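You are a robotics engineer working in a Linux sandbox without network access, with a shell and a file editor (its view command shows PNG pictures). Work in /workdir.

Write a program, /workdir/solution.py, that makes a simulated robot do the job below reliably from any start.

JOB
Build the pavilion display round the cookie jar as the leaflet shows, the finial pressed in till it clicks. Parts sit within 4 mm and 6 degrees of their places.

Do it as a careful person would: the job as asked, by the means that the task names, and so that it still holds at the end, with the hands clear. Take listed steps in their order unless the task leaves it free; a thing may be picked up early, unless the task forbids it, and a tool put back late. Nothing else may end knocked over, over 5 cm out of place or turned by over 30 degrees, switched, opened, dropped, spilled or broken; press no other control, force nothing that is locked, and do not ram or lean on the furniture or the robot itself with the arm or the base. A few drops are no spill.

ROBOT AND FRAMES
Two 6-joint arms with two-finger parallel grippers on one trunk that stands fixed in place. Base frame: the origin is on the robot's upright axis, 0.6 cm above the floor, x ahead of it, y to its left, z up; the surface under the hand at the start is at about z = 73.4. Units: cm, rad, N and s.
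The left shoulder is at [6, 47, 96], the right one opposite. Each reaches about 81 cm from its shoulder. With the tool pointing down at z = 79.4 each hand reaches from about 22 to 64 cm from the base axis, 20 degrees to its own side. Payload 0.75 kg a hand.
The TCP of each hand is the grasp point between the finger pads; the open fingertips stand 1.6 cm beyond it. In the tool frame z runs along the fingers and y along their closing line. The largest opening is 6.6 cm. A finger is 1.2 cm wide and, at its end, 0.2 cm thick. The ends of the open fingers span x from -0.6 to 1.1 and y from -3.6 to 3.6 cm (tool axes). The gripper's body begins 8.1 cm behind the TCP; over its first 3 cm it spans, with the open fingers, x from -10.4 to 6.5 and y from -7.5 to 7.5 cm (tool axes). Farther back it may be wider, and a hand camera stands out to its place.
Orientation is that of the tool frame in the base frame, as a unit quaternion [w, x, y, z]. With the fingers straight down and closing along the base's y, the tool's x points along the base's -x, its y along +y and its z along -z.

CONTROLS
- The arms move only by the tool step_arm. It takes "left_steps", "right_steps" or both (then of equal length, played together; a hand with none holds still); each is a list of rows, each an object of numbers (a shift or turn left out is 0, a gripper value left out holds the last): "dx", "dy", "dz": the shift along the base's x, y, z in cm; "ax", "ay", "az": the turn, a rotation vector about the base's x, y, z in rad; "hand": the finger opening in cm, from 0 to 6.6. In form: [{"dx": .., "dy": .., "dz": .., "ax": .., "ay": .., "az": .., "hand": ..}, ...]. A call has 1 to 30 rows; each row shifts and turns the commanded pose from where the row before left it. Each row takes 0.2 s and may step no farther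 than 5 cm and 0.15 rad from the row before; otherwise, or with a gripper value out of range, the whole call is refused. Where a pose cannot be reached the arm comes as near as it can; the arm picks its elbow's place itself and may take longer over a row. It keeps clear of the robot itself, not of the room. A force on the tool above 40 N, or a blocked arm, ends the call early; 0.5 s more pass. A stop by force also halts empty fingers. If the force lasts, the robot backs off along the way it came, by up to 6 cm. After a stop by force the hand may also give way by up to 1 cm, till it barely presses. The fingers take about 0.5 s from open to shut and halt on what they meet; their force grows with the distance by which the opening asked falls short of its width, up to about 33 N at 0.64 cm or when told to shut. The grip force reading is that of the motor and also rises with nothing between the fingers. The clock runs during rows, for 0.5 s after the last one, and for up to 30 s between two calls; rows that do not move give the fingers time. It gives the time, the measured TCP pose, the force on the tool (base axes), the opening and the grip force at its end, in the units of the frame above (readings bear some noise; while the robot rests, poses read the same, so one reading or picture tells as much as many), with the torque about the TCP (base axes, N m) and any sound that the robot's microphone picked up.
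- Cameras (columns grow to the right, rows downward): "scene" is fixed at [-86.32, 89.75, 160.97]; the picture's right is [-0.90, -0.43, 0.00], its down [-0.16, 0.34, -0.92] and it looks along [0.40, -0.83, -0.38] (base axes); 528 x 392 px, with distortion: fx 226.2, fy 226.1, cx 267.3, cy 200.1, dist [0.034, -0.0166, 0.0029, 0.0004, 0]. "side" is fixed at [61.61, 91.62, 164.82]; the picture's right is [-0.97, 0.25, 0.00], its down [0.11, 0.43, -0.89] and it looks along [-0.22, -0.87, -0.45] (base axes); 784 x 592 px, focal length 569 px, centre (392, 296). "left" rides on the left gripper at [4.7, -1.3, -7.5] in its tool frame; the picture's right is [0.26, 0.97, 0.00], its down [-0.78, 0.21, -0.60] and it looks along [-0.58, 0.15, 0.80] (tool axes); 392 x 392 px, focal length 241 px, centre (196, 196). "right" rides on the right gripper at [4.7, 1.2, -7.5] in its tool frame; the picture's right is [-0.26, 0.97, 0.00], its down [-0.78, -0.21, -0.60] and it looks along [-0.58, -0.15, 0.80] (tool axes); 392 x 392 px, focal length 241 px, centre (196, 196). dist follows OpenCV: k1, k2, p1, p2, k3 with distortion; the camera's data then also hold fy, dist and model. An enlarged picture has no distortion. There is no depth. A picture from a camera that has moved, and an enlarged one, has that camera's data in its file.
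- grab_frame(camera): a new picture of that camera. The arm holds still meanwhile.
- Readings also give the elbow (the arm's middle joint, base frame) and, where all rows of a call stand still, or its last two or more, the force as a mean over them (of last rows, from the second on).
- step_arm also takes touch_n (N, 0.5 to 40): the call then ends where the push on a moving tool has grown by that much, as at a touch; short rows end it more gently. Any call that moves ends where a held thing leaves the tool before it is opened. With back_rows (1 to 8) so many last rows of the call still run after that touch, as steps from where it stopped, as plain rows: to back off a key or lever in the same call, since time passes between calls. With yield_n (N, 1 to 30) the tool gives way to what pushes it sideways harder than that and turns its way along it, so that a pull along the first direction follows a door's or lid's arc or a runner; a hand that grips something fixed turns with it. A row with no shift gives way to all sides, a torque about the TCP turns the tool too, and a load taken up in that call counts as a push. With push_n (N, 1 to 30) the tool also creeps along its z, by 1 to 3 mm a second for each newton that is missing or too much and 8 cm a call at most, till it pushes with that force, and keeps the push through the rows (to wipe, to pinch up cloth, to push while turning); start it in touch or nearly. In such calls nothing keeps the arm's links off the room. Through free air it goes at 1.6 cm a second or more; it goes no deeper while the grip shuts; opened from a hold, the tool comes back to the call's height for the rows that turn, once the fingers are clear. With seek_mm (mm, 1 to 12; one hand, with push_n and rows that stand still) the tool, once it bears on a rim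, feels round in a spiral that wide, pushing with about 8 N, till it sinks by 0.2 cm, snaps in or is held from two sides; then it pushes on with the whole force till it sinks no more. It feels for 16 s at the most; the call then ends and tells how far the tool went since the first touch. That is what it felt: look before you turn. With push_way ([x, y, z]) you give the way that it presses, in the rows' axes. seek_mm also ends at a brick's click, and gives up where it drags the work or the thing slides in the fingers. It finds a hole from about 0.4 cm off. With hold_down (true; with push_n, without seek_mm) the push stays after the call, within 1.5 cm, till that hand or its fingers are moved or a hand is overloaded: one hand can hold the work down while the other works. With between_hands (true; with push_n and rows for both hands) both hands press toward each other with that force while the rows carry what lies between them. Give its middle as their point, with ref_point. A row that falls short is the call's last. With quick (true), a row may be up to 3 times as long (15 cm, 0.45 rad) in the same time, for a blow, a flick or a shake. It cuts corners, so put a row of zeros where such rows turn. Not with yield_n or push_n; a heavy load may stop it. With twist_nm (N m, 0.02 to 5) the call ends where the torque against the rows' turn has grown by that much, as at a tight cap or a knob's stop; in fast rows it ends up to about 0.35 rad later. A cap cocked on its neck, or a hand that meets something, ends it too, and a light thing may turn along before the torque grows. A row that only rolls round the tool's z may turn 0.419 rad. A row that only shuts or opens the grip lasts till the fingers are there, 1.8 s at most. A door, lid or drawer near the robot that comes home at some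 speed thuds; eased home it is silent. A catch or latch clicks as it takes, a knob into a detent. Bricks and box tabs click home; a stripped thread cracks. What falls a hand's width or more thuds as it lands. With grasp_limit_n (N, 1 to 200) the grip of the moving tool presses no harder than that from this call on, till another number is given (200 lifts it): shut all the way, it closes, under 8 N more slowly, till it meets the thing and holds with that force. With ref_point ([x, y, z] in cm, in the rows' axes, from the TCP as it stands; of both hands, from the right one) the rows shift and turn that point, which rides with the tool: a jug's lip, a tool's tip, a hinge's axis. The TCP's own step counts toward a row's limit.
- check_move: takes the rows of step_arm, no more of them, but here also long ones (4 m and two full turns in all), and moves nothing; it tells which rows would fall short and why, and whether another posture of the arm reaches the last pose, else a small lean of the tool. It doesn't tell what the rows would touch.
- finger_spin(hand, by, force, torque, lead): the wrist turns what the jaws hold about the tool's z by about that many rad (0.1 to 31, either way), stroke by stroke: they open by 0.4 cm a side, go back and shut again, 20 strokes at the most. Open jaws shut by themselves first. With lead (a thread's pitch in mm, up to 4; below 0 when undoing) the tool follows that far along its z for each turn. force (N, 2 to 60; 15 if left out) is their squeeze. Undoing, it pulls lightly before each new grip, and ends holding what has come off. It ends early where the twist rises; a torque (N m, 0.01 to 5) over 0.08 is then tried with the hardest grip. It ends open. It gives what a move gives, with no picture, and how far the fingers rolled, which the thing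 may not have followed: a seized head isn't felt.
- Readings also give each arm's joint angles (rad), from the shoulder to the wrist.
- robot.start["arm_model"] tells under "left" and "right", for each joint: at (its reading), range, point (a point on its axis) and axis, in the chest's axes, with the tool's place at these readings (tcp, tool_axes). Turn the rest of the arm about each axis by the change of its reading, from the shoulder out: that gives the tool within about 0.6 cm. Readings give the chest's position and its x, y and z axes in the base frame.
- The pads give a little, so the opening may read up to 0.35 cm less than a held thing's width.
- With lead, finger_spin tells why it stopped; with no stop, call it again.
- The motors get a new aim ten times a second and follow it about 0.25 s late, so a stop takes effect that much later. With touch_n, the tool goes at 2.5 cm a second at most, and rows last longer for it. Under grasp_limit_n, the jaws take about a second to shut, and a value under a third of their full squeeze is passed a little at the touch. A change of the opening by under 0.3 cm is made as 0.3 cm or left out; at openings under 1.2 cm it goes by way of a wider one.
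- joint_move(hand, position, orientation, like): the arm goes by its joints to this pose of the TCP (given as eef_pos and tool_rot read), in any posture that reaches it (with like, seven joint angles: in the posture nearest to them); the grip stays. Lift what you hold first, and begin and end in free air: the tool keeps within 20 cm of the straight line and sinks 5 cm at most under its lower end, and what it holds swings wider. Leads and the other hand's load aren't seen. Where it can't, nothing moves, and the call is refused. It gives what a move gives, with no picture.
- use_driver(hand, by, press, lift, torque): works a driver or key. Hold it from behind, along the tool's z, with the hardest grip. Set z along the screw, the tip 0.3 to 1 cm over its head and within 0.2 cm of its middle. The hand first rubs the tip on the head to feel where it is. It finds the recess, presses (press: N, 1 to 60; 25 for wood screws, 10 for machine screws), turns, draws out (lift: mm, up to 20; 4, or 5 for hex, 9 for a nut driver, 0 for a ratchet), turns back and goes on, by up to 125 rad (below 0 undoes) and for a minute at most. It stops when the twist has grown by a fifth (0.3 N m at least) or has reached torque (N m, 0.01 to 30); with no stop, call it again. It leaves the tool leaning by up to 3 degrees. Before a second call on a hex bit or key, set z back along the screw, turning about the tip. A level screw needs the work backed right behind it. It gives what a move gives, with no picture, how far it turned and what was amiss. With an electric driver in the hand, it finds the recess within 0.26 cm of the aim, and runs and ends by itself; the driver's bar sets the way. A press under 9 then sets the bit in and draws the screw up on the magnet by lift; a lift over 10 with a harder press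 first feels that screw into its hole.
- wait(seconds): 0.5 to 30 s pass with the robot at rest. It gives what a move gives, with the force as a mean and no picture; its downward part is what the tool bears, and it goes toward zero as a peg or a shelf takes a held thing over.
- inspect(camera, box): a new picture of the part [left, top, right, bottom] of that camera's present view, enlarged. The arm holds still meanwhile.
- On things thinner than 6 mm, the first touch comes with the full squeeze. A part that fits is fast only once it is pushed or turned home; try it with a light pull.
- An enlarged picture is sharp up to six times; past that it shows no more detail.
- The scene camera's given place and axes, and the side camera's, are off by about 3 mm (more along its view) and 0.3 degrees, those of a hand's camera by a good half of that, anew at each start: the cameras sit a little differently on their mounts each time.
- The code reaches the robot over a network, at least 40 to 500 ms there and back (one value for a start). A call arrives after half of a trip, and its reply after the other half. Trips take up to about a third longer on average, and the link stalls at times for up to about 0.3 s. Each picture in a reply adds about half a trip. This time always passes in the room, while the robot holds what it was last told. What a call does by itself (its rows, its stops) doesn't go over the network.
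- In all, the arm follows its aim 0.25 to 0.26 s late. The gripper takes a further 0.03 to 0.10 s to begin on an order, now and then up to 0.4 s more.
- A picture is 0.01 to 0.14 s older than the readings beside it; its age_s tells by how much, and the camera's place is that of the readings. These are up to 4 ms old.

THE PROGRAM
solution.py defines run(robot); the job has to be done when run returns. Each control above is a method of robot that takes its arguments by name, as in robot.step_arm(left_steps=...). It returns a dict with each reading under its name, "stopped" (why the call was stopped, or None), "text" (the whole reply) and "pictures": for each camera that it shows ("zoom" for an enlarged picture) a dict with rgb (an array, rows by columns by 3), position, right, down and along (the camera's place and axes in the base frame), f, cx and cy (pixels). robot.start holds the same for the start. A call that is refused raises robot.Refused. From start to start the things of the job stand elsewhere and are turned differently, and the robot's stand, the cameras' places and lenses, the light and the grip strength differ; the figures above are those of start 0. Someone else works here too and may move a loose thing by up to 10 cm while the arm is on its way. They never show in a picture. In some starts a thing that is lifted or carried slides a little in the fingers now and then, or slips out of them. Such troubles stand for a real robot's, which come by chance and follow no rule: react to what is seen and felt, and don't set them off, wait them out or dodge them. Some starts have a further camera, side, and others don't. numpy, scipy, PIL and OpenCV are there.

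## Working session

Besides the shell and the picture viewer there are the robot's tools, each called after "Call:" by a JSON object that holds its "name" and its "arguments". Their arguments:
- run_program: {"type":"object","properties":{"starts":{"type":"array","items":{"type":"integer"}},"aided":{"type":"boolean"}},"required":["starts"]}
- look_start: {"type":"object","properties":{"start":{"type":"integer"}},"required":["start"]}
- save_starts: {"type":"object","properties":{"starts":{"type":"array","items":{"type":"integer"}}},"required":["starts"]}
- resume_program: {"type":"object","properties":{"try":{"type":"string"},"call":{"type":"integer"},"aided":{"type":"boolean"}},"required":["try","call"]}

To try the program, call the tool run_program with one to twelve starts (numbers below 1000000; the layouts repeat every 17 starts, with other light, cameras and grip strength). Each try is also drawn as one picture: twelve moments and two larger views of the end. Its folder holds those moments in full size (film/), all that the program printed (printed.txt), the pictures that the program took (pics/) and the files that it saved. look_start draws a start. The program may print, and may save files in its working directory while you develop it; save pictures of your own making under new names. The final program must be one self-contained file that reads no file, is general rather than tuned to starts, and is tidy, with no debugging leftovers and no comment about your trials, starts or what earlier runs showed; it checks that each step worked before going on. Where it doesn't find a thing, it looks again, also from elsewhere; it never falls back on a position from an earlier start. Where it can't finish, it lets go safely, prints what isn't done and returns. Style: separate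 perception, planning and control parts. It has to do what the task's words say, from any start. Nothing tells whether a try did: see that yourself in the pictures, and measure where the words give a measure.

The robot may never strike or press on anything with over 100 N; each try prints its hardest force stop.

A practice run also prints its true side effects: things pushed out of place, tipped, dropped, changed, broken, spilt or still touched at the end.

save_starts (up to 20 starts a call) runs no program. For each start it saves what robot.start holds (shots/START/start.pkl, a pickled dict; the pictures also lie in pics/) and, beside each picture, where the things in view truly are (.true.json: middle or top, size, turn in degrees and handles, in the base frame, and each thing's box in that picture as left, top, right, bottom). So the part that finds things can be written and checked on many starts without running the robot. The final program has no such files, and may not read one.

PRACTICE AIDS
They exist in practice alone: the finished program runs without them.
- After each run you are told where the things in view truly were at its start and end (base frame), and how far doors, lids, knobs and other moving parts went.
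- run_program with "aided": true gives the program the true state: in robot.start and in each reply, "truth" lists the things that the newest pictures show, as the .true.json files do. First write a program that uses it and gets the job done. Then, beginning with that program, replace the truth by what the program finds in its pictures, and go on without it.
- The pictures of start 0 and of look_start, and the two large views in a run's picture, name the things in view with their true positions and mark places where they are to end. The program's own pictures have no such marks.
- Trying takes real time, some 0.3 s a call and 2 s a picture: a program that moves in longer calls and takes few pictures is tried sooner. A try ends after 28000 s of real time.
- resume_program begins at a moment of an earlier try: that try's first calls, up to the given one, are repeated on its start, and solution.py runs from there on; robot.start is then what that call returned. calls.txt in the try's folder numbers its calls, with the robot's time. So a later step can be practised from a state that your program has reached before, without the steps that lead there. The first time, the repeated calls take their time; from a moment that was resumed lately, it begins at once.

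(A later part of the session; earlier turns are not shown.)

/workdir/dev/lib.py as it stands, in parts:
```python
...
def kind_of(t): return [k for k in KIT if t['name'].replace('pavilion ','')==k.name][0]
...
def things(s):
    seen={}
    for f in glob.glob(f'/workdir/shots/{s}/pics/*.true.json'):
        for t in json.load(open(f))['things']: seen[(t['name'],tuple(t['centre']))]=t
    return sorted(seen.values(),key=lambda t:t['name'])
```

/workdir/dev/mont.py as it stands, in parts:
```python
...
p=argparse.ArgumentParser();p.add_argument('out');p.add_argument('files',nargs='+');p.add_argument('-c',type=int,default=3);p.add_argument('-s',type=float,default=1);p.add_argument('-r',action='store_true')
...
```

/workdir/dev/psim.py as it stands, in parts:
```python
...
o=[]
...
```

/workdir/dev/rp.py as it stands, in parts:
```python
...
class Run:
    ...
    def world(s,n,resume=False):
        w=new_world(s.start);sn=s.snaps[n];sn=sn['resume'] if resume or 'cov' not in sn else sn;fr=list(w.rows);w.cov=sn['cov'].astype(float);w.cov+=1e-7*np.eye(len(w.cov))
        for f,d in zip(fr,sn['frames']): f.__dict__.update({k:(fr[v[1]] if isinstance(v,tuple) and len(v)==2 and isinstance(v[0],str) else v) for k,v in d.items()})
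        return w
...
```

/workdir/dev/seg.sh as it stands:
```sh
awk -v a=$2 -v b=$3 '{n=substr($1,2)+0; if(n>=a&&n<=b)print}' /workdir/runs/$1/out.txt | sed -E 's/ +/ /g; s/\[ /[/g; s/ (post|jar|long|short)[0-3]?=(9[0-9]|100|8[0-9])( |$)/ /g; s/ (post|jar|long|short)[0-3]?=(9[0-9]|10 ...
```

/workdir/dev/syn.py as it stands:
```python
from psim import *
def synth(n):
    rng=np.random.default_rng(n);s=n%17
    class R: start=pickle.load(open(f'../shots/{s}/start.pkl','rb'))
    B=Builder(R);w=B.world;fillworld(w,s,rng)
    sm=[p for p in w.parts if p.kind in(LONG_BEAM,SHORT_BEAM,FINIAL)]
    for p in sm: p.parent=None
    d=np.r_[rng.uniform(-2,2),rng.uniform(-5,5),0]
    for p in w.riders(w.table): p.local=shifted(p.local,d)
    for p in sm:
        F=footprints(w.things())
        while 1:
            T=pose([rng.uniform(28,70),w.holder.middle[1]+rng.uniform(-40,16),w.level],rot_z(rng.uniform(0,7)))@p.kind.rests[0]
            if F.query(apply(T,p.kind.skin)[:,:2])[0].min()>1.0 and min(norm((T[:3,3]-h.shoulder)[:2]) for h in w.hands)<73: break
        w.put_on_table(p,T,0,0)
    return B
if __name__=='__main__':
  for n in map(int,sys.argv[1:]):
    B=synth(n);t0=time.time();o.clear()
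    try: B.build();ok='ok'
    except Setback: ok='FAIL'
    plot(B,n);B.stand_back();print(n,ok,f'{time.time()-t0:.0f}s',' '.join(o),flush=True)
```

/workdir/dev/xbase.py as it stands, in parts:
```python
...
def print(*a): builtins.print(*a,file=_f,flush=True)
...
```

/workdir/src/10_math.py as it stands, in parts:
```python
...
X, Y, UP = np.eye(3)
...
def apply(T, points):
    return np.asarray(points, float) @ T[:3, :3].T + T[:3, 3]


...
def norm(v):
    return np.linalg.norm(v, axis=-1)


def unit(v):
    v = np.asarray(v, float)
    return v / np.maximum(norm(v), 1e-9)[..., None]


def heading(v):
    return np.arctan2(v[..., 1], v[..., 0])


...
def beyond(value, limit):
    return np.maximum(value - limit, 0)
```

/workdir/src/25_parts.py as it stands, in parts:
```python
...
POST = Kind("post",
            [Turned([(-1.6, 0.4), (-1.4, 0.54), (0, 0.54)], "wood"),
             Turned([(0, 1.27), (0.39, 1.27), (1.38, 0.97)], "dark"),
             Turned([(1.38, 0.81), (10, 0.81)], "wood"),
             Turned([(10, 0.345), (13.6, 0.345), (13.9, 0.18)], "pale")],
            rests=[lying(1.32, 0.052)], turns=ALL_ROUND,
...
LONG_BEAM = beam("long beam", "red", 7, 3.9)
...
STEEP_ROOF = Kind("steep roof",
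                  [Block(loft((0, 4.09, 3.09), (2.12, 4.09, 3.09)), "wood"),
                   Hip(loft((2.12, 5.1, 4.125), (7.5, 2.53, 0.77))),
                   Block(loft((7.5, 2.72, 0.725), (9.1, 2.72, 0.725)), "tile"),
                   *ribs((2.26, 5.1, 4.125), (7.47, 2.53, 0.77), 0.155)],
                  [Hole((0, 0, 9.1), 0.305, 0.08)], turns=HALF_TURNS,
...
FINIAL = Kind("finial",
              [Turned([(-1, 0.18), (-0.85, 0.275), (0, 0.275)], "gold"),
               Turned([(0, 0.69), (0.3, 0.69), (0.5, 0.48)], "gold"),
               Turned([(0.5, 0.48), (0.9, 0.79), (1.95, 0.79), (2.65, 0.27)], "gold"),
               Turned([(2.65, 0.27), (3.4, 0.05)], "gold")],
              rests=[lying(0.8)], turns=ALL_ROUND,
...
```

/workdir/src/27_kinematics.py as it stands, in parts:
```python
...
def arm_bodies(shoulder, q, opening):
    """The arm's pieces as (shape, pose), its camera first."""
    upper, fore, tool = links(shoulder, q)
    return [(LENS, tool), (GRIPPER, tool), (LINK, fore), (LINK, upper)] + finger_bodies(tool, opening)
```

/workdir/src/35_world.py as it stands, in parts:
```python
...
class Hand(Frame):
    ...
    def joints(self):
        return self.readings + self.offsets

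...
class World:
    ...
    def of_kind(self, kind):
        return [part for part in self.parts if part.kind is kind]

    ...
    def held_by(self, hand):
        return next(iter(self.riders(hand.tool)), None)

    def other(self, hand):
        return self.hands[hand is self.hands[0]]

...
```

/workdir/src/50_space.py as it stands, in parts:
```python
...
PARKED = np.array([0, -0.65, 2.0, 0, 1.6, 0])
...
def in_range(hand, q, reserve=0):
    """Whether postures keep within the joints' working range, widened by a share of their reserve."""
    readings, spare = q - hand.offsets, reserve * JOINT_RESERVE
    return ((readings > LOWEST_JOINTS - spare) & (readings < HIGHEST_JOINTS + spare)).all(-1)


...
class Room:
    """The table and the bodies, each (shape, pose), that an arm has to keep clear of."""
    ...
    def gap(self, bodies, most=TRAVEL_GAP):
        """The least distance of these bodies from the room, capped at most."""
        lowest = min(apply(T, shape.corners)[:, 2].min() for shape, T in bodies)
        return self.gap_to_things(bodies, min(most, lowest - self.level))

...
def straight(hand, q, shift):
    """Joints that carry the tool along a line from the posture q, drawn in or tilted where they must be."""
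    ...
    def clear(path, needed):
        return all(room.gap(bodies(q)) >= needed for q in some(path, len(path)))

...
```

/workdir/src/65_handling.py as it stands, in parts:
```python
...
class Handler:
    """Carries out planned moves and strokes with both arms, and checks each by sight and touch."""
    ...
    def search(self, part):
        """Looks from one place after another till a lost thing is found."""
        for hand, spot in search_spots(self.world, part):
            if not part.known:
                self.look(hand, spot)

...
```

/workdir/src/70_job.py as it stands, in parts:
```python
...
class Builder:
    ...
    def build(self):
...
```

```bash
cd /workdir; cat dev/mont.py; ls runs/017_start0/ | grep -E "f07|f08" | tr '\n' ' '; ls runs/017_start0/pics | tail -3; cat dev/rp.py
```

```text
import sys,cv2,numpy as np,argparse,os
p=argparse.ArgumentParser();p.add_argument('out');p.add_argument('files',nargs='+');p.add_argument('-c',type=int,default=3);p.add_argument('-s',type=float,default=1);p.add_argument('-r',action='store_true')
a=p.parse_args()
ims=[]
for f in a.files:
    im=cv2.imread(f)
    if a.r: im=im[::-1,::-1].copy()
    im=cv2.resize(im,None,fx=a.s,fy=a.s,interpolation=cv2.INTER_CUBIC if a.s>1 else cv2.INTER_AREA)
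    cv2.putText(im,os.path.basename(f)[:-4],(3,14),0,0.45,(0,255,255),1)
    ims.append(im)
h=max(i.shape[0] for i in ims);w=max(i.shape[1] for i in ims)
ims=[cv2.copyMakeBorder(i,0,h-i.shape[0],0,w-i.shape[1],0) for i in ims]
while len(ims)%a.c: ims.append(ims[0]*0)
cv2.imwrite(a.out,np.vstack([np.hstack(ims[i:i+a.c]) for i in range(0,len(ims),a.c)]))
f0700.jpg f0710.jpg f0711.jpg f0715.jpg f0716.jpg f0718.jpg f0719.jpg f0733.jpg f0734.jpg f0738.jpg f0739.jpg f0741.jpg f0742.jpg f0752.jpg f0753.jpg f0757.jpg f0758.jpg f0760.jpg f0761.jpg f0767.jpg f0768.jpg f0772.jpg f0773.jpg f0775.jpg f0776.jpg f0782.jpg f0783.jpg f0787.jpg f0791.jpg f0793.jpg f0794.jpg f0797.jpg f0798.jpg f0803.jpg f0804.jpg f0808.jpg f0809.jpg f0811.jpg f0812.jpg f0823.jpg f0824.jpg f0828.jpg f0829.jpg f0831.jpg f0832.jpg f0844.jpg f0845.jpg f0849.jpg f0850.jpg f0852.jpg f0853.jpg f0866.jpg f0867.jpg f0871.jpg f0872.jpg f0874.jpg f0875.jpg f0882.jpg f0883.jpg f0887.jpg f0891.jpg 998_right.png
999_zoom.json
999_zoom.png
from lib import *
import zlib,copy
class Run:
    def __init__(s,name):
        s.dir=f'/workdir/runs/{name}';d=pickle.loads(zlib.decompress(open(s.dir+'/snaps.pkz','rb').read()));s.start,s.snaps=d['start'],d['snaps']
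        fs=sorted([f for f in glob.glob(s.dir+'/pics/*.png') if not os.path.basename(f).startswith('000')],key=lambda f:int(os.path.basename(f).split('_')[0]))
        ns=sorted(n for n,v in s.snaps.items() if 'hand' in v);s.files=dict(zip(ns,fs[len(fs)-len(ns):]))
    def world(s,n,resume=False):
        w=new_world(s.start);sn=s.snaps[n];sn=sn['resume'] if resume or 'cov' not in sn else sn;fr=list(w.rows);w.cov=sn['cov'].astype(float);w.cov+=1e-7*np.eye(len(w.cov))
        for f,d in zip(fr,sn['frames']): f.__dict__.update({k:(fr[v[1]] if isinstance(v,tuple) and len(v)==2 and isinstance(v[0],str) else v) for k,v in d.items()})
        return w
    def pic(s,n,w=None):
        w=w or s.world(n);sn=s.snaps[n];i=int(sn['hand']=='right')
        return w,Picture(dict(sn['cam'],rgb=cv2.imread(s.files[n])[...,::-1]),w.hands[i],sn['gains'][i])
```

```bash
cd /workdir; python dev/mont.py /tmp/m.jpg runs/017_start0/f0{761,768,767}.jpg -c 3 -s 0.9
```

```text
(no output)
```

View /tmp/m.jpg

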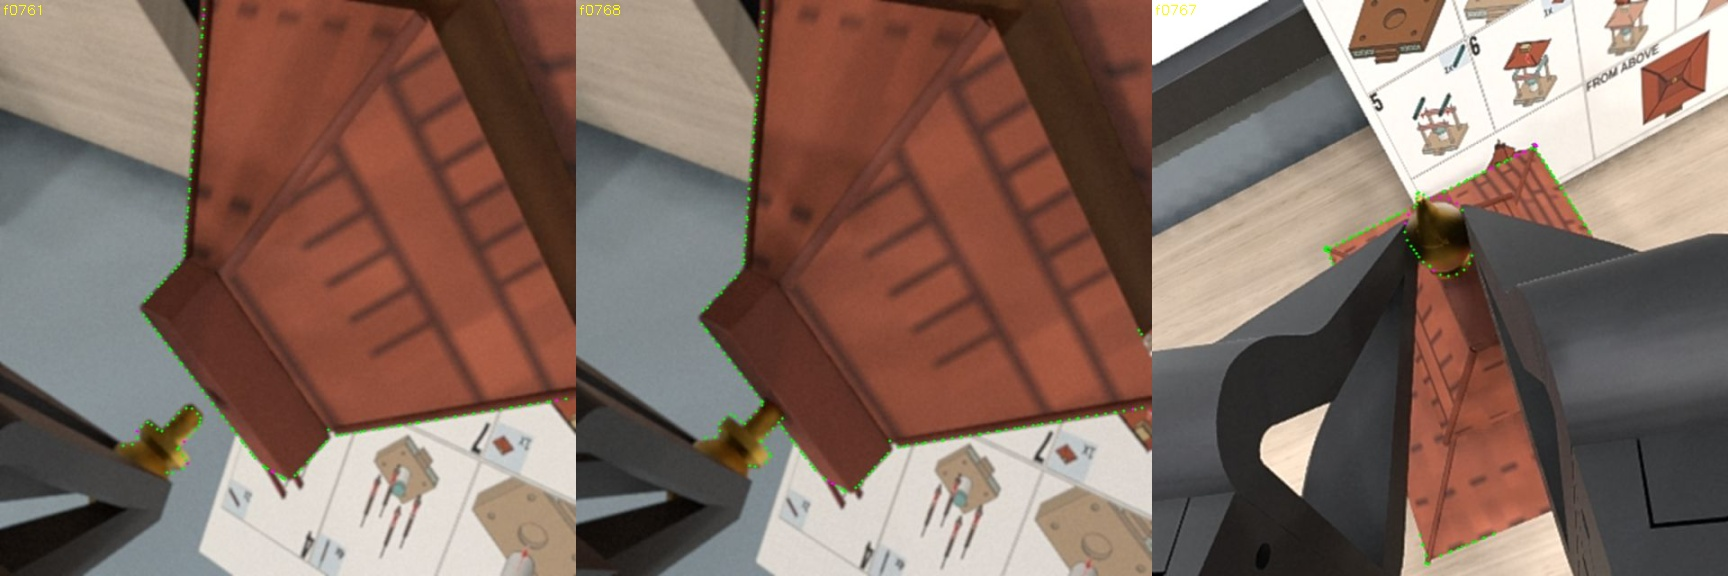

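```bash
cd /workdir/dev; cat > t15.py <<'E'
from rp import *
def rel(name,ns,kind,bk):
    R=Run(name)
    for n in ns:
        if n not in R.snaps or 'hand' not in R.snaps[n]: continue
        w=R.world(n);tr=R.snaps[n]['truth']+R.snaps.get(n-1,{}).get('truth',[]);p=[w.held_by(h) for h in w.hands];p=p[0] or p[1]
        if p is None or p.kind is not kind: continue
        def err(q):
            c=[t for t in tr if kind_of(t) is q.kind and norm(t['centre']-q.middle)<2]
            return (q.middle-c[0]['centre'],c[0]) if c else (np.full(3,np.nan),{})
        e,t=err(p);bs=sorted([b for b in w.of_kind(bk)],key=lambda b:norm(b.middle-p.middle))[:len(kind.mates)]
        h=w.hands[R.snaps[n]['hand']=='right']
        print(n,h.name[0],'view',unit(p.middle-h.camera.world[:3,3]).round(2),f'{norm(p.middle-h.camera.world[:3,3]):.0f}','rel err',[(e-err(b)[0]).round(2).tolist() for b in bs],'tilt',t.get('tilt'),'yaw',t.get('yaw'),np.degrees(heading(p.world[:3,0])).round(1),t.get('centre'),[err(b)[1].get('centre') for b in bs],[err(b)[1].get('tilt') for b in bs])
if __name__=='__main__':
    rel('017_start0',[711,734,753,768,783,804,824,845,934,956],FINIAL,STEEP_ROOF)
    rel('017_start5',[494,512,530,552,572,603,619,745,766],LONG_BEAM,POST)
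E
python t15.py; sh seg.sh 017_start5 470 512 250; python mont.py /tmp/m.jpg ../runs/017_start5/f0{512,511,745}.jpg -c 3 -s 0.9
```

```text
711 l view [ 0.49 -0.86 -0.13] 35 rel err [[0.34, -0.31, -0.17]] tilt 1 yaw -153.0 -18.4 [52.2, -36.5, 104.3] [[52.5, -36.7, 97.5]] [0]
734 l view [ 0.49 -0.86 -0.12] 35 rel err [[0.09, -0.24, 0.02]] tilt 2 yaw -152.0 -18.3 [52.2, -36.4, 104.2] [[52.3, -36.7, 97.5]] [0]
753 l view [ 0.49 -0.86 -0.12] 35 rel err [[0.1, -0.3, -0.04]] tilt 2 yaw -152.0 -18.0 [52.3, -36.4, 104.2] [[52.3, -36.7, 97.5]] [0]
768 l view [ 0.49 -0.86 -0.13] 35 rel err [[0.21, -0.17, -0.05]] tilt 1 yaw -152.0 -17.9 [52.2, -36.4, 104.2] [[52.4, -36.6, 97.5]] [0]
783 l view [ 0.49 -0.86 -0.12] 35 rel err [[0.26, -0.23, -0.0]] tilt 2 yaw -152.0 -18.1 [52.2, -36.5, 104.2] [[52.4, -36.6, 97.5]] [0]
804 l view [ 0.69 -0.71 -0.14] 44 rel err [[0.25, -0.14, 0.07]] tilt 2 yaw -151.0 -17.4 [52.2, -36.4, 104.2] [[52.4, -36.6, 97.5]] [0]
824 l view [ 0.69 -0.71 -0.14] 44 rel err [[0.27, -0.3, 0.07]] tilt 2 yaw -152.0 -18.0 [52.2, -36.3, 104.2] [[52.4, -36.6, 97.5]] [0]
845 l view [ 0.69 -0.71 -0.14] 44 rel err [[0.17, -0.24, -0.07]] tilt 2 yaw -152.0 -18.1 [52.2, -36.4, 104.2] [[52.3, -36.6, 97.5]] [0]
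934 l view [ 0.5  -0.86 -0.13] 35 rel err [[0.3, -0.13, -0.12]] tilt 1 yaw -154.0 -18.0 [52.3, -36.5, 104.3] [[52.5, -36.6, 97.5]] [0]
956 l view [ 0.5  -0.86 -0.12] 35 rel err [[0.34, -0.22, 0.07]] tilt 2 yaw -154.0 -17.9 [52.3, -36.5, 104.2] [[52.5, -36.7, 97.5]] [0]
494 r view [ 0.01  0.97 -0.24] 27 rel err [[0.09, -0.24, 0.14], [0.23, -0.17, 0.14]] tilt 89 yaw 77.0 77.4 [39.3, -18.4, 92.3] [[37.8, -25.4, 83.8], [41.0, -11.7, 83.8]] [1, 0]
512 r view [ 0.    0.97 -0.24] 27 rel err [[-0.13, -0.09, 0.01], [-0.03, -0.15, -0.01]] tilt 88 yaw 77.0 77.4 [39.4, -18.4, 92.3] [[37.8, -25.3, 83.8], [41.0, -11.7, 83.8]] [0, 0]
530 r view [ 0.01  0.97 -0.24] 27 rel err [[-0.04, -0.2, 0.12], [0.06, -0.16, 0.1]] tilt 88 yaw 77.0 77.3 [39.4, -18.4, 92.3] [[37.8, -25.4, 83.8], [41.0, -11.7, 83.8]] [0, 0]
552 r view [ 0.01  0.97 -0.24] 27 rel err [[0.09, -0.13, 0.03], [0.01, -0.07, 0.05]] tilt 89 yaw 77.0 77.3 [39.4, -18.4, 92.3] [[41.0, -11.7, 83.8], [37.8, -25.3, 83.8]] [0, 0]
572 r view [ 0.01  0.97 -0.23] 27 rel err [[0.1, -0.03, 0.24], [0.14, 0.04, 0.27]] tilt 88 yaw 77.0 77.3 [39.4, -18.5, 92.3] [[41.0, -11.7, 83.8], [37.9, -25.3, 83.8]] [0, 1]
603 r view [ 0.    0.97 -0.25] 27 rel err [[0.07, -0.32, -0.06], [-0.04, -0.25, -0.04]] tilt 89 yaw 77.0 77.2 [39.5, -18.2, 92.3] [[41.0, -11.7, 83.8], [37.8, -25.3, 83.8]] [0, 0]
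619 r view [ 0.    0.97 -0.25] 27 rel err [[-0.0, -0.22, 0.01], [0.09, -0.1, -0.02]] tilt 89 yaw 77.0 77.2 [39.4, -18.5, 92.3] [[37.8, -25.5, 83.8], [41.0, -11.7, 83.8]] [1, 0]
745 r view [ 0.01  0.97 -0.24] 27 rel err [[0.2, -0.16, 0.18], [0.1, -0.06, 0.21]] tilt 89 yaw 77.0 77.6 [39.4, -18.3, 92.3] [[41.0, -11.7, 83.8], [37.8, -25.3, 83.8]] [0, 0]
766 r view [ 0.    0.97 -0.24] 27 rel err [[-0.09, -0.1, 0.08], [0.02, -0.2, 0.04]] tilt 89 yaw 77.0 77.3 [39.4, -18.5, 92.3] [[37.8, -25.4, 83.8], [41.0, -11.8, 83.8]] [0, 0]
[472] see #472r plinth=92 leafle=100/0.38(0.5,0.4,-0.1) wide=100 holder!65w
[472] LOSE holder
[473] see #472r post2=94 long1=80/0.36(0.0,-0.9,0.1) 
[473] LOSE holder
[473] see #472nospot:holder68/33
[474] glide 0.24 1 [0.13 0.07 -0.25] [-5.2 13.2 3.4]
[476] see #476r plinth=94 post3=91 long1=98/0.67(0.2,-0.4,0.2) #475l plinth=96/0.21(-1.0,0.6,-0.1) long1=100/0.21(0.2,-0.1,0.1)
[476] misfit [0.35 0.9 6.37] [0.23 0.92 6.38] inhand [1.07 0.07 -0.7 -0. -0. 0. ]
[478] settle True 2 [-0.11 -0.05 -0.29]
[480] glide -0.30 2 [0.11 0.1 -0.29] [-5.1 14.4 4.7]
[482] see #482r plinth=95 post3=100 long1=96/0.25(0.2,0.1,0.0) #481l plinth=95/0.20(-1.0,0.6,-0.1) long1=98/0.04(0.2,0.1,0.0)
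[482] misfit [0.13 0.3 4.27] [0.08 0.31 4.31] inhand [1.27 0.04 -0.92 -0.02 -0. 0.01]
[484] settle True 2 [-0.02 -0.05 -0.17]
[492] glide 0.52 8 [0.04 -0.04 0.54] [1.3 -0.8 6.4]
[494] see #494r plinth=94 post3=100 long1=95/0.09(0.2,0.2,0.0) #493l plinth=95 long1=99/0.05(0.2,0.2,0.0)
[494] misfit [-0.04 0.07 3.97] [-0.06 0.07 3.97] inhand [1.41 0.03 -1.05 -0.02 -0.01 0.02]
[494] RETRY long1
[496] glide 0.09 2 [-0.08 -0.05 -0.09] [5.4 -16.9 -7.1]
[498] see #498r plinth=94 post3=100 long1=99/0.11(0.2,0.2,-0.0) #497l plinth=92 long1=98/0.02(0.2,0.2,-0.0)
[498] misfit [-0.05 0.08 5. ] [-0.04 0.08 5.05] inhand [1.42 0.02 -1.05 -0.02 -0.01 0.02]
[499] glide -0.39 1 [0.01 0. -0.4 ] [-6.3 14.8 3.8]
[501] see #501r plinth=94 post3=100 long1=97/0.09(0.2,0.2,0.0) #500l plinth=93 long1=99/0.01(0.2,0.2,0.0)
[501] misfit [-0.09 -0.01 4. ] [-0.04 -0.02 4.13] inhand [1.44 0.02 -1.06 -0.02 -0.01 0.02]
[510] glide 0.39 9 [-0.09 -0.01 0.4 ] [1.4 -4.4 5.5]
[512] see #512r plinth=95 post3=96 long1=95/0.13(0.2,0.2,-0.0) #511l plinth=93 long1=99/0.02(0.2,0.2,-0.0)
[512] misfit [-0.03 0.06 3.92] [-0.05 0.07 3.96] inhand [1.46 0.03 -1.06 -0.02 -0.01 0.02]
[512] RETRY long1
```

View /tmp/m.jpg

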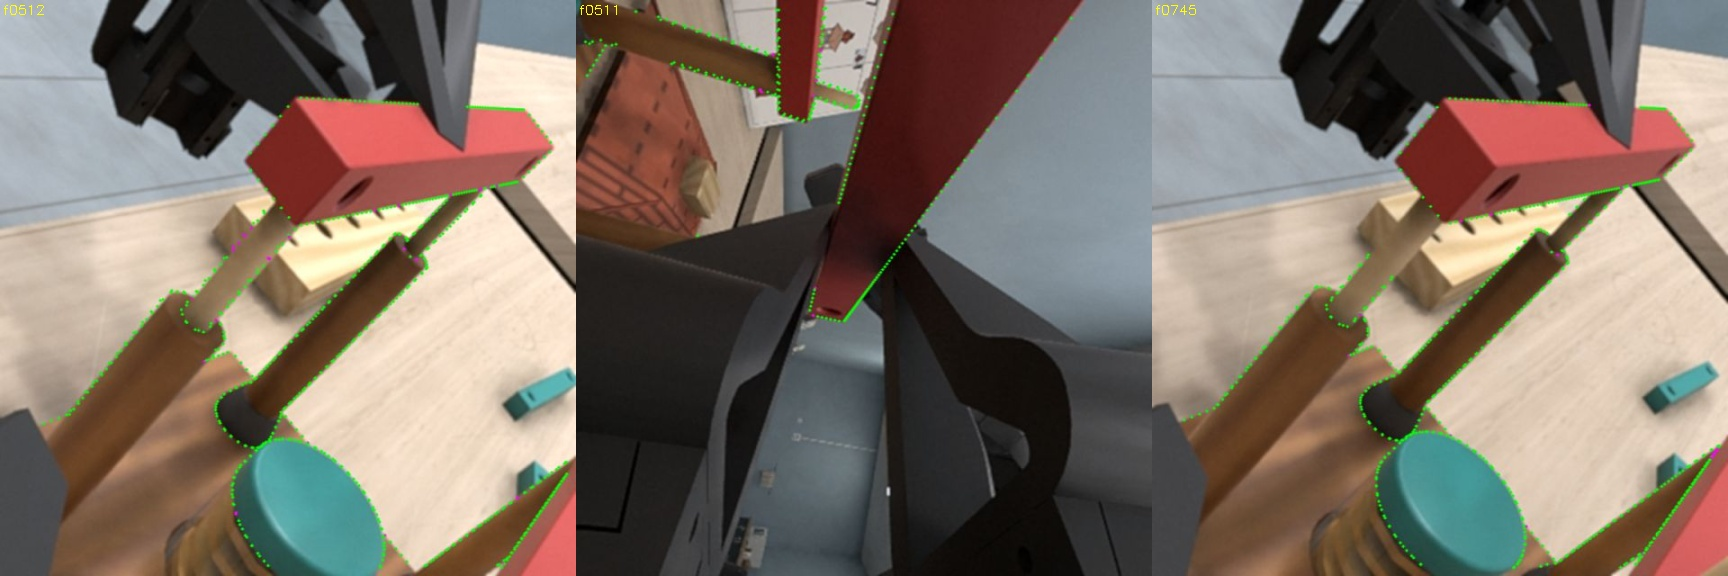

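```bash
cd /workdir/dev; grep -E "DRAW|PICK long|LAY long|SPOT:long" ../runs/017_start5/out.txt | sed -E 's/ +/ /g; s/see .*#([0-9]+SPOT:long)/\1/' | cut -c1-150 | head -8; python - <<'E'
from rp import *
for s in (0,1,2,3,5,6,8,9,11,12,14,16):
    R=Run(f'017_start{s}');last=None
    for n in sorted(R.snaps):
        t=[(t['name'],t['centre'],t['tilt']) for t in R.snaps[n].get('truth',[]) if 'beam' in t['name'] and 20<t.get('tilt',0)]
        if t and last is None: print(s,n,t);last=1
E
sh seg.sh 017_start12 495 545 200 | grep -v see;  sh seg.sh 017_start12 607 630 200 | grep -v see
```

```text
[26] 25SPOT:long0100/114(0.3,-0.9,0.6)
[34] 30SPOT:long172/97(1.0,-4.5,0.4) #30SPOT:short0100/104(0.9,-0.9,0.4)
[117] DRAW short1 left [66.01 20.35 75.55] [-7.68 2.26 0. ] lean 0.50
[400] PICK long0 right cost 8.6 lean 0.90>0.90 open 3.8 at [ 70.69 -12.27 75.5 ] to plinth [-0. 5. 13.6] t=550 real=601 cpu=47
[449] PICK long1 left cost 5.4 lean 0.60>1.57 open 3.8 at [51.35 13.58 75.55] to plinth [-0. -5. 13.6] t=613 real=682 cpu=48
[679] LAY long1 left cost 5.4 lean 1.57>0.60 open 3.8 at [ 39.74 -18.28 93.43] to table [51.35 13.58 0.8 ] t=841 real=1146 cpu=58
[702] PICK long1 left cost 5.6 lean 0.60>1.57 open 3.8 at [51.33 13.69 75.54] to plinth [ 0. -5. 13.6] t=878 real=1188 cpu=59
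[920] LAY long1 left cost 5.6 lean 1.57>0.60 open 3.8 at [ 39.68 -18.27 93.54] to table [51.33 13.69 0.8 ] t=1089 real=1751 cpu=67
5 472 [('long beam', [39.5, -16.9, 94.2], 90)]
[495] glide 0.07 3 [-0.04 0.16 -0.07] [6. -3.3 -6.7]
[495] SET long1 left cost 3.1 lean 0.75>0.75 open 3.8 at [55.4 28.21 76.46] to plinth [0. -5. 13.6] t=647 real=679 cpu=49
[500] glide -0.31 1 [0.03 -0.17 0.27] [1.5 -6.2 -3.3]
[502] misfit [0. -0.13 7.16] [0.01 -0.2 7.15] inhand [-0.06 0.03 -0.02 -0.14 -0. 0.12]
[504] glide -0.01 2 [-0.07 -0.02 -0.02] [1.3 -2.9 3.2]
[506] misfit [-0.4 -0.1 4.45] [-0.39 -0.31 4.49] inhand [0.27 -0.02 -0.34 -0.13 -0.01 0.13]
[507] settle True 1 [0.07 0.02 -0.21]
[509] glide -0.26 2 [0. -0.04 -0.27] [6.1 -17.7 -0.3]
[511] misfit [-0.03 -0.04 3.24] [-0.03 -0.05 3.24] inhand [0.29 0.01 -0.41 -0.11 -0.01 0.12]
[514] glide 3.11 3 [0.18 -0.05 3.1 ] [3.3 -9.8 8.7]
[514] RETRY long1
[518] glide 0.11 4 [-0.11 0.06 -0.11] [-0.6 2.7 -6.7]
[520] misfit [0.12 -0.17 5.56] [0.12 -0.2 5.55] inhand [-0.01 -0.29 -0.58 -0.12 0. 0.11]
[521] glide -0.17 1 [-0.07 0.22 -0.13] [1.9 -2.4 2.2]
[523] misfit [0.21 0.42 3.88] [0.19 0.63 3.47] inhand [0.06 0.1 0.08 -0.14 0.02 0.12]
[531] settle False 8 [-0.14 0. -0.24]
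[538] glide 0.22 7 [0.12 -0.05 0.26] [-2.3 7.7 4.1]
[540] misfit [0.16 0.11 3.68] [0.16 -0.02 3.5 ] inhand [0.09 0.23 0.16 -0.14 0.04 0.13]
[543] glide 3.91 3 [0.28 -0.18 3.94] [0.5 -1.7 5.1]
[543] RETRY long1
[607] glide 0.09 6 [0.03 0.1 -0.09] [-3.2 9.4 0.7]
[607] SETBACK the long beam would not go in
[607] glide 0.11 0 [0. 0. -0.11] [-3.2 9.4 0.7]
[607] SET long1 left cost 3.1 lean 0.75>0.75 open 3.8 at [39.77 -5.84 93.13] to plinth [0. -5. 13.6] t=748 real=870 cpu=54
[614] glide -0.19 2 [-0.16 -0.08 0.21] [-0.4 4. -5.5]
[616] misfit [-0.12 -0.04 7.25] [-0.12 -0.14 7.3 ] inhand [-0.14 -0.07 -0.39 -0.01 0.06 0.03]
[618] glide -0.05 2 [-0.01 0.06 -0.05] [-3.9 12.8 -0.4]
[620] misfit [-0.01 0.05 4.45] [-0.02 0.14 4.36] inhand [-0.1 -0.01 -0.4 0. 0.07 0.01]
[621] settle True 1 [-0.01 -0.05 -0.18]
[622] glide -0.14 1 [-0.14 0.02 -0.14] [1.6 -5.7 4.3]
[624] misfit [-0.11 -0.01 3.26] [-0.11 0.05 3.2 ] inhand [-0.09 0.01 -0.36 0.01 0.07 0. ]
```

```bash
cd /workdir/dev; sh seg.sh 017_start12 484 506 250 | grep see; ls ../runs/017_start12/f04[89]* ../runs/017_start12/f050* | tr '\n' ' '; python mont.py /tmp/m.jpg ../runs/017_start12/f0{496,502,501}.jpg -c 3 -s 0.8; python - <<'E'
import glob,re,numpy as np,collections
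D=collections.defaultdict(list)
for f in glob.glob('../runs/017*/out.txt'):
    for l in open(f):
        m=re.search(r'SET (\D+?)\d? ',l)
        if m: k=m[1];new=1
        m=re.search(r'inhand \[(.*)\]',l)
        if m and new<3: D[k].append(np.array(m[1].split(),float));new+=1
np.set_printoptions(precision=3,suppress=True)
for k,v in D.items(): print(k,len(v),np.percentile(np.abs(v),68,axis=0),np.percentile(np.abs(v),95,axis=0),np.abs(v).max(0))
E
```

```text
[484] see #484l 
[487] see #487l 
[496] see #496l long1=99/0.32(0.3,0.7,-0.2)
[499] see #499r plinth=94 leafle=76/0.25 holder=70 post2=94 long1=100/0.35(0.8,0.4,0.1) 
[502] see #502r plinth=95 post2=99 long1=98/0.07(0.8,0.4,0.2) #501l plinth=88/0.42(0.4,1.4,0.0) long1=83/0.14(0.8,0.5,0.2)
[506] see #506r plinth=95 post2=96 long1=95/0.34(0.5,0.3,0.2) #505l plinth=73/0.22(0.4,1.4,0.0) post1?1 long1=77/0.07(0.4,0.3,0.1)
../runs/017_start12/f0480.jpg ../runs/017_start12/f0484.jpg ../runs/017_start12/f0487.jpg ../runs/017_start12/f0496.jpg ../runs/017_start12/f0499.jpg ../runs/017_start12/f0501.jpg ../runs/017_start12/f0502.jpg ../runs/017_start12/f0505.jpg ../runs/017_start12/f0506.jpg jar 24 [0.08 0.01 0.19 0.01 0.01 0.  ] [0.127 0.01  0.218 0.01  0.02  0.   ] [0.13 0.02 0.24 0.01 0.02 0.  ]
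post 96 [0.1   0.02  0.106 0.01  0.01  0.01 ] [0.212 0.043 0.258 0.013 0.02  0.01 ] [0.32 0.07 0.57 0.02 0.02 0.02]
long 62 [0.165 0.04  0.19  0.03  0.01  0.02 ] [1.031 0.07  0.685 0.069 0.02  0.05 ] [1.42 0.09 0.98 0.14 0.07 0.13]
short 44 [0.09  0.02  0.142 0.012 0.    0.01 ] [0.25  0.03  0.19  0.06  0.01  0.039] [0.3  0.04 0.4  0.06 0.02 0.05]
wide 22 [0.073 0.02  0.133 0.    0.01  0.   ] [0.16  0.03  0.16  0.009 0.02  0.   ] [0.29 0.04 0.35 0.01 0.03 0.01]
steep 22 [0.106 0.03  0.11  0.01  0.01  0.01 ] [0.209 0.049 0.253 0.019 0.01  0.01 ] [0.21 0.05 0.29 0.03 0.01 0.02]
finial 26 [0.12 0.02 0.17 0.01 0.01 0.01] [0.198 0.068 0.302 0.02  0.07  0.01 ] [0.21 0.07 0.32 0.02 0.08 0.01]
```

View /tmp/m.jpg

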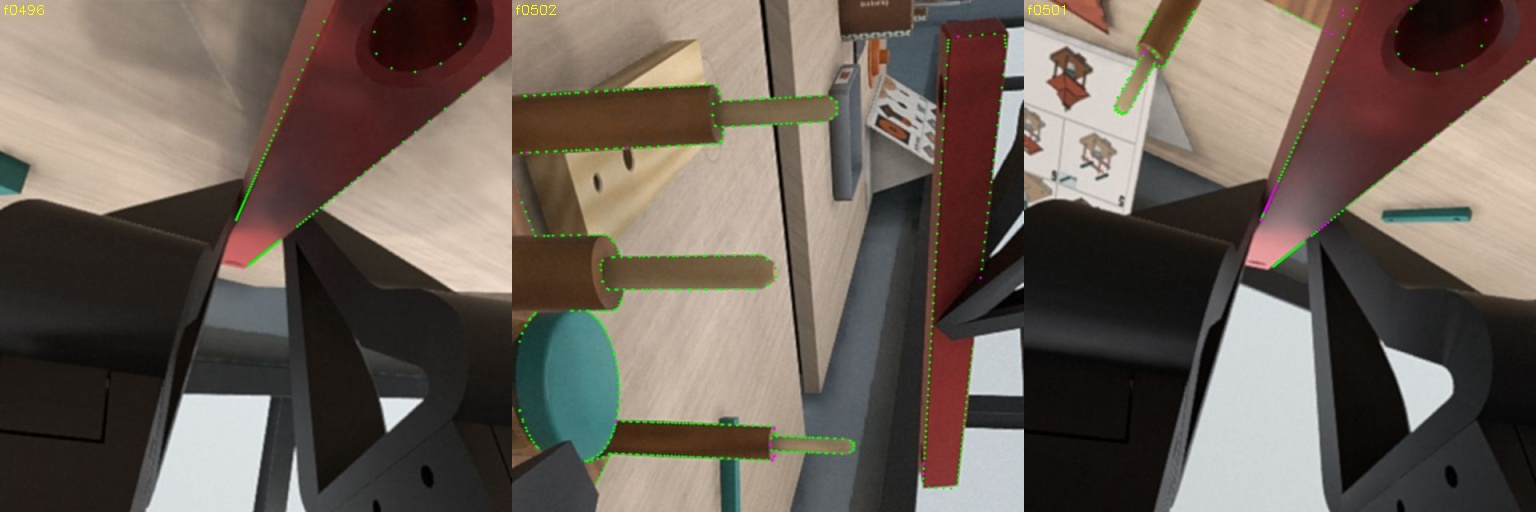

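```bash
cd /workdir/dev; cat > t16.py <<'E'
from syn import *
import lib
_r=lib.route;seen=set()
def route(world,hand,goal):
    p=_r(world,hand,goal)
    if p is None and sys._getframe(2).f_code.co_name=='reach':
        load=world.held_by(hand);th=world.things([load]);room=Room(world.level,th,world.other(hand).bodies())
        def bodies(q):
            arm = arm_bodies(hand.shoulder, q, hand.opening)
            return arm + ([(load.kind, arm[0][1] @ load.local)] if load else [])
        def rise(q, height):
            lowest = min(apply(T, shape.corners)[:, 2].min() for shape, T in bodies(q))
            return straight(hand, q, beyond(world.level + height, lowest) * UP)
        def who(P):
            q=min(P,key=lambda q:room.gap(bodies(q)));return f"{room.gap(bodies(q)):.1f}"+str(min([(Room(-99,[t]).gap([b]),getattr(t[0],'name','deck'),j) for t in th for j,b in enumerate(bodies(q))]+[(Room(-99,[],world.other(hand).bodies()).gap(bodies(q)),'arm',0)])[1:])
        out=f'  {sys._getframe(3).f_code.co_name} {hand.name} from {hand.joints.round(1)} to {goal.round(1)} parked {np.abs(world.other(hand).joints-PARKED).max()<.1} ends {who([hand.joints])} {who([goal])}'
        for H in (21,37):
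            u,d=rise(hand.joints,H),rise(goal,H);ac=np.linspace(u[-1],d[-1],30)
            bad=lambda P:[np.round(q-hand.offsets,1).tolist() for q in P if not in_range(hand,q,1)][:1]
            out+=f'\n     H{H} bad {bad(u)} {bad(d)} up {who(u)} down {who(d)} across {who(ac)}'
        if len(seen)<1: seen.add(out);print(out)
    return p
lib.route=route
_t=Handler.reach
def reach(h,hand,goal):
    if not in_range(hand,goal,.8): print('  goal out of range',sys._getframe(1).f_code.co_name,goal-hand.offsets)
    _t(h,hand,goal)
for n in map(int,sys.argv[1:]):
    B=synth(n);o.clear();seen.clear();print(n)
    try: B.build()
    except Setback: pass
    print(' '.join(o[-5:]))
E
(python t16.py 144 156 162 > /tmp/a.txt 2>&1 & python t16.py 164 147 161 >/tmp/b.txt 2>&1; wait); cat /tmp/a.txt /tmp/b.txt; sh seg.sh 017_start6 290 296 200; sh seg.sh 017_start16 505 512 200
```

```text
144
  seat right from [ 1.1  0.9  1.5 -1.6  0.5  2.1] to [0.4 0.5 1.  0.6 1.5 1.9] parked True ends 0.9('wide roof', 1) 2.5('arm', 0)
     H21 bad [] [] up -0.7('wide roof', 1) down 2.5('arm', 0) across -0.7('steep roof', 4)
     H37 bad [] [] up -0.7('wide roof', 1) down 2.5('arm', 0) across 2.5('arm', 0)
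st:r1(0.3) fi:r4(0.9>0.7) <THE RIGHT ARM HAS NO CLEAR WAY> <THE FINIAL COULD NOT BE SET DOWN PROPERLY> <NO FINIAL CAN BE FOUND>
156
  lay_down left from [-0.5  1.   0.9 -0.5  1.  -1.9] to [-0.3  0.8  1.4 -0.3  1.4 -0.6] parked True ends 1.2('plinth', 6) 2.5('arm', 0)
     H21 bad [] [] up -0.4('wide roof', 0) down 2.5('arm', 0) across 2.5('arm', 0)
     H37 bad [] [] up -0.5('wide roof', 0) down 2.5('arm', 0) across 2.5('arm', 0)
st:r3(0.8) fi:l7(0.4>0.5)* <THE LEFT ARM HAS NO CLEAR WAY> <THE FINIAL COULD NOT BE SET DOWN PROPERLY> <NO FINIAL CAN BE FOUND>
162
  seat left from [-0.9  0.9  1.4  1.5  0.4 -1.9] to [-1.   0.9  0.7  0.8  1.  -1.2] parked True ends 0.9('post', 1) 2.5('arm', 0)
     H21 bad [] [] up 0.2('long beam', 1) down 2.5('arm', 0) across 2.5('arm', 0)
     H37 bad [] [] up 0.1('long beam', 1) down 2.5('arm', 0) across 2.5('arm', 0)
<THE LEFT ARM HAS NO CLEAR WAY> <THE SHORT BEAM COULD NOT BE SET DOWN PROPERLY> sh:l5(0.5)* sh:r1(0.1) <NO SHORT BEAM CAN BE FOUND>
164
  seat right from [-0.6 -0.   2.4 -0.2  0.8 -1.3] to [0.5 0.2 1.2 0.1 1.8 0.6] parked True ends 0.3('deck', 6) 2.5('arm', 0)
     H21 bad [] [] up -0.1('deck', 6) down 2.5('arm', 0) across 2.5('arm', 0)
     H37 bad [] [] up -0.2('deck', 6) down 2.5('arm', 0) across 2.5('arm', 0)
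wi:r0(0.0) st:r0(0.1) <THE RIGHT ARM HAS NO CLEAR WAY> <THE STEEP ROOF COULD NOT BE SET DOWN PROPERLY> <NO STEEP ROOF CAN BE FOUND>
147
  seat right from [0.7 1.  1.1 0.1 1.6 0.1] to [ 0.7 -0.5  2.2 -0.9  0.8  1.2] parked True ends 1.3('wide roof', 1) 2.5('arm', 0)
     H21 bad [] [] up 0.2('wide roof', 1) down 2.5('arm', 0) across 2.0('steep roof', 6)
     H37 bad [] [] up 0.1('wide roof', 1) down 2.5('arm', 0) across 2.5('arm', 0)
st:r0(0.1) fi:r2(0.6>1.0) <THE RIGHT ARM HAS NO CLEAR WAY> <THE FINIAL COULD NOT BE SET DOWN PROPERLY> <NO FINIAL CAN BE FOUND>
161
  lay_down left from [-0.6  1.   1.1 -0.2  0.9  0.7] to [-0.9  0.7  1.5 -0.3  0.7  0.8] parked True ends 1.3('arm', 0) 1.2('wide roof', 1)
     H21 bad [] [] up 1.3('arm', 0) down 0.3('wide roof', 1) across 2.5('arm', 0)
     H37 bad [] [] up 1.3('arm', 0) down 0.3('wide roof', 1) across 2.5('arm', 0)
fi:l7(0.3>0.3)* <THE LEFT ARM HAS NO CLEAR WAY> fi:l7(0.3>0.3)* fi:l7(0.3>0.3)* <LOOP>
[292] glide 0.01 5 [-0.02 0.01 -0.01] [-0.7 1.1 -7. ]
[292] SET post1 left cost 1.3 lean 0.45>0.45 open 3.8 at [28.72 25.37 84.74] to plinth [-7. -5. 2.8] t=380 real=405 cpu=21
[293] see #293l post1=92/0.15(-0.2,0.3,0.0)
[293] SETBACK the left arm has no clear way
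[293] SET post1 left cost 1.3 lean 0.50>0.45 open 3.8 at [28.7 25.58 84.83] to plinth [-7. -5. 2.8] t=380 real=405 cpu=21
[294] see #294l post1=93/0.01(-0.2,0.3,0.0)
[507] glide 0.09 3 [-0.08 -0.25 -0.09] [0.1 1.1 -5.3]
[507] SET long0 right cost 2.0 lean 0.44>0.45 open 3.8 at [33.86 -0.72 76.7 ] to plinth [0. 5. 13.6] t=683 real=724 cpu=36
[508] see #508r long0=96/0.17(-0.5,-0.1,-0.1)
[508] SETBACK the right arm has no clear way
[508] SET long0 right cost 2.0 lean 0.44>0.45 open 3.8 at [33.87 -0.84 76.58] to plinth [0. 5. 13.6] t=683 real=725 cpu=36
[509] see #509r long0=96/0.03(-0.4,-0.2,-0.1)
[509] SETBACK the right arm has no clear way
[509] LAY long0 right cost 2.0 lean 0.43>0.45 open 3.8 at [33.87 -0.85 76.55] to table [34.01 -0.4 0.8 ] t=683 real=726 cpu=37
[510] see #510r long0=96/0.03(-0.4,-0.2,-0.2)
[512] see #512r long0=97/0.01(-0.5,-0.1,-0.2)
```

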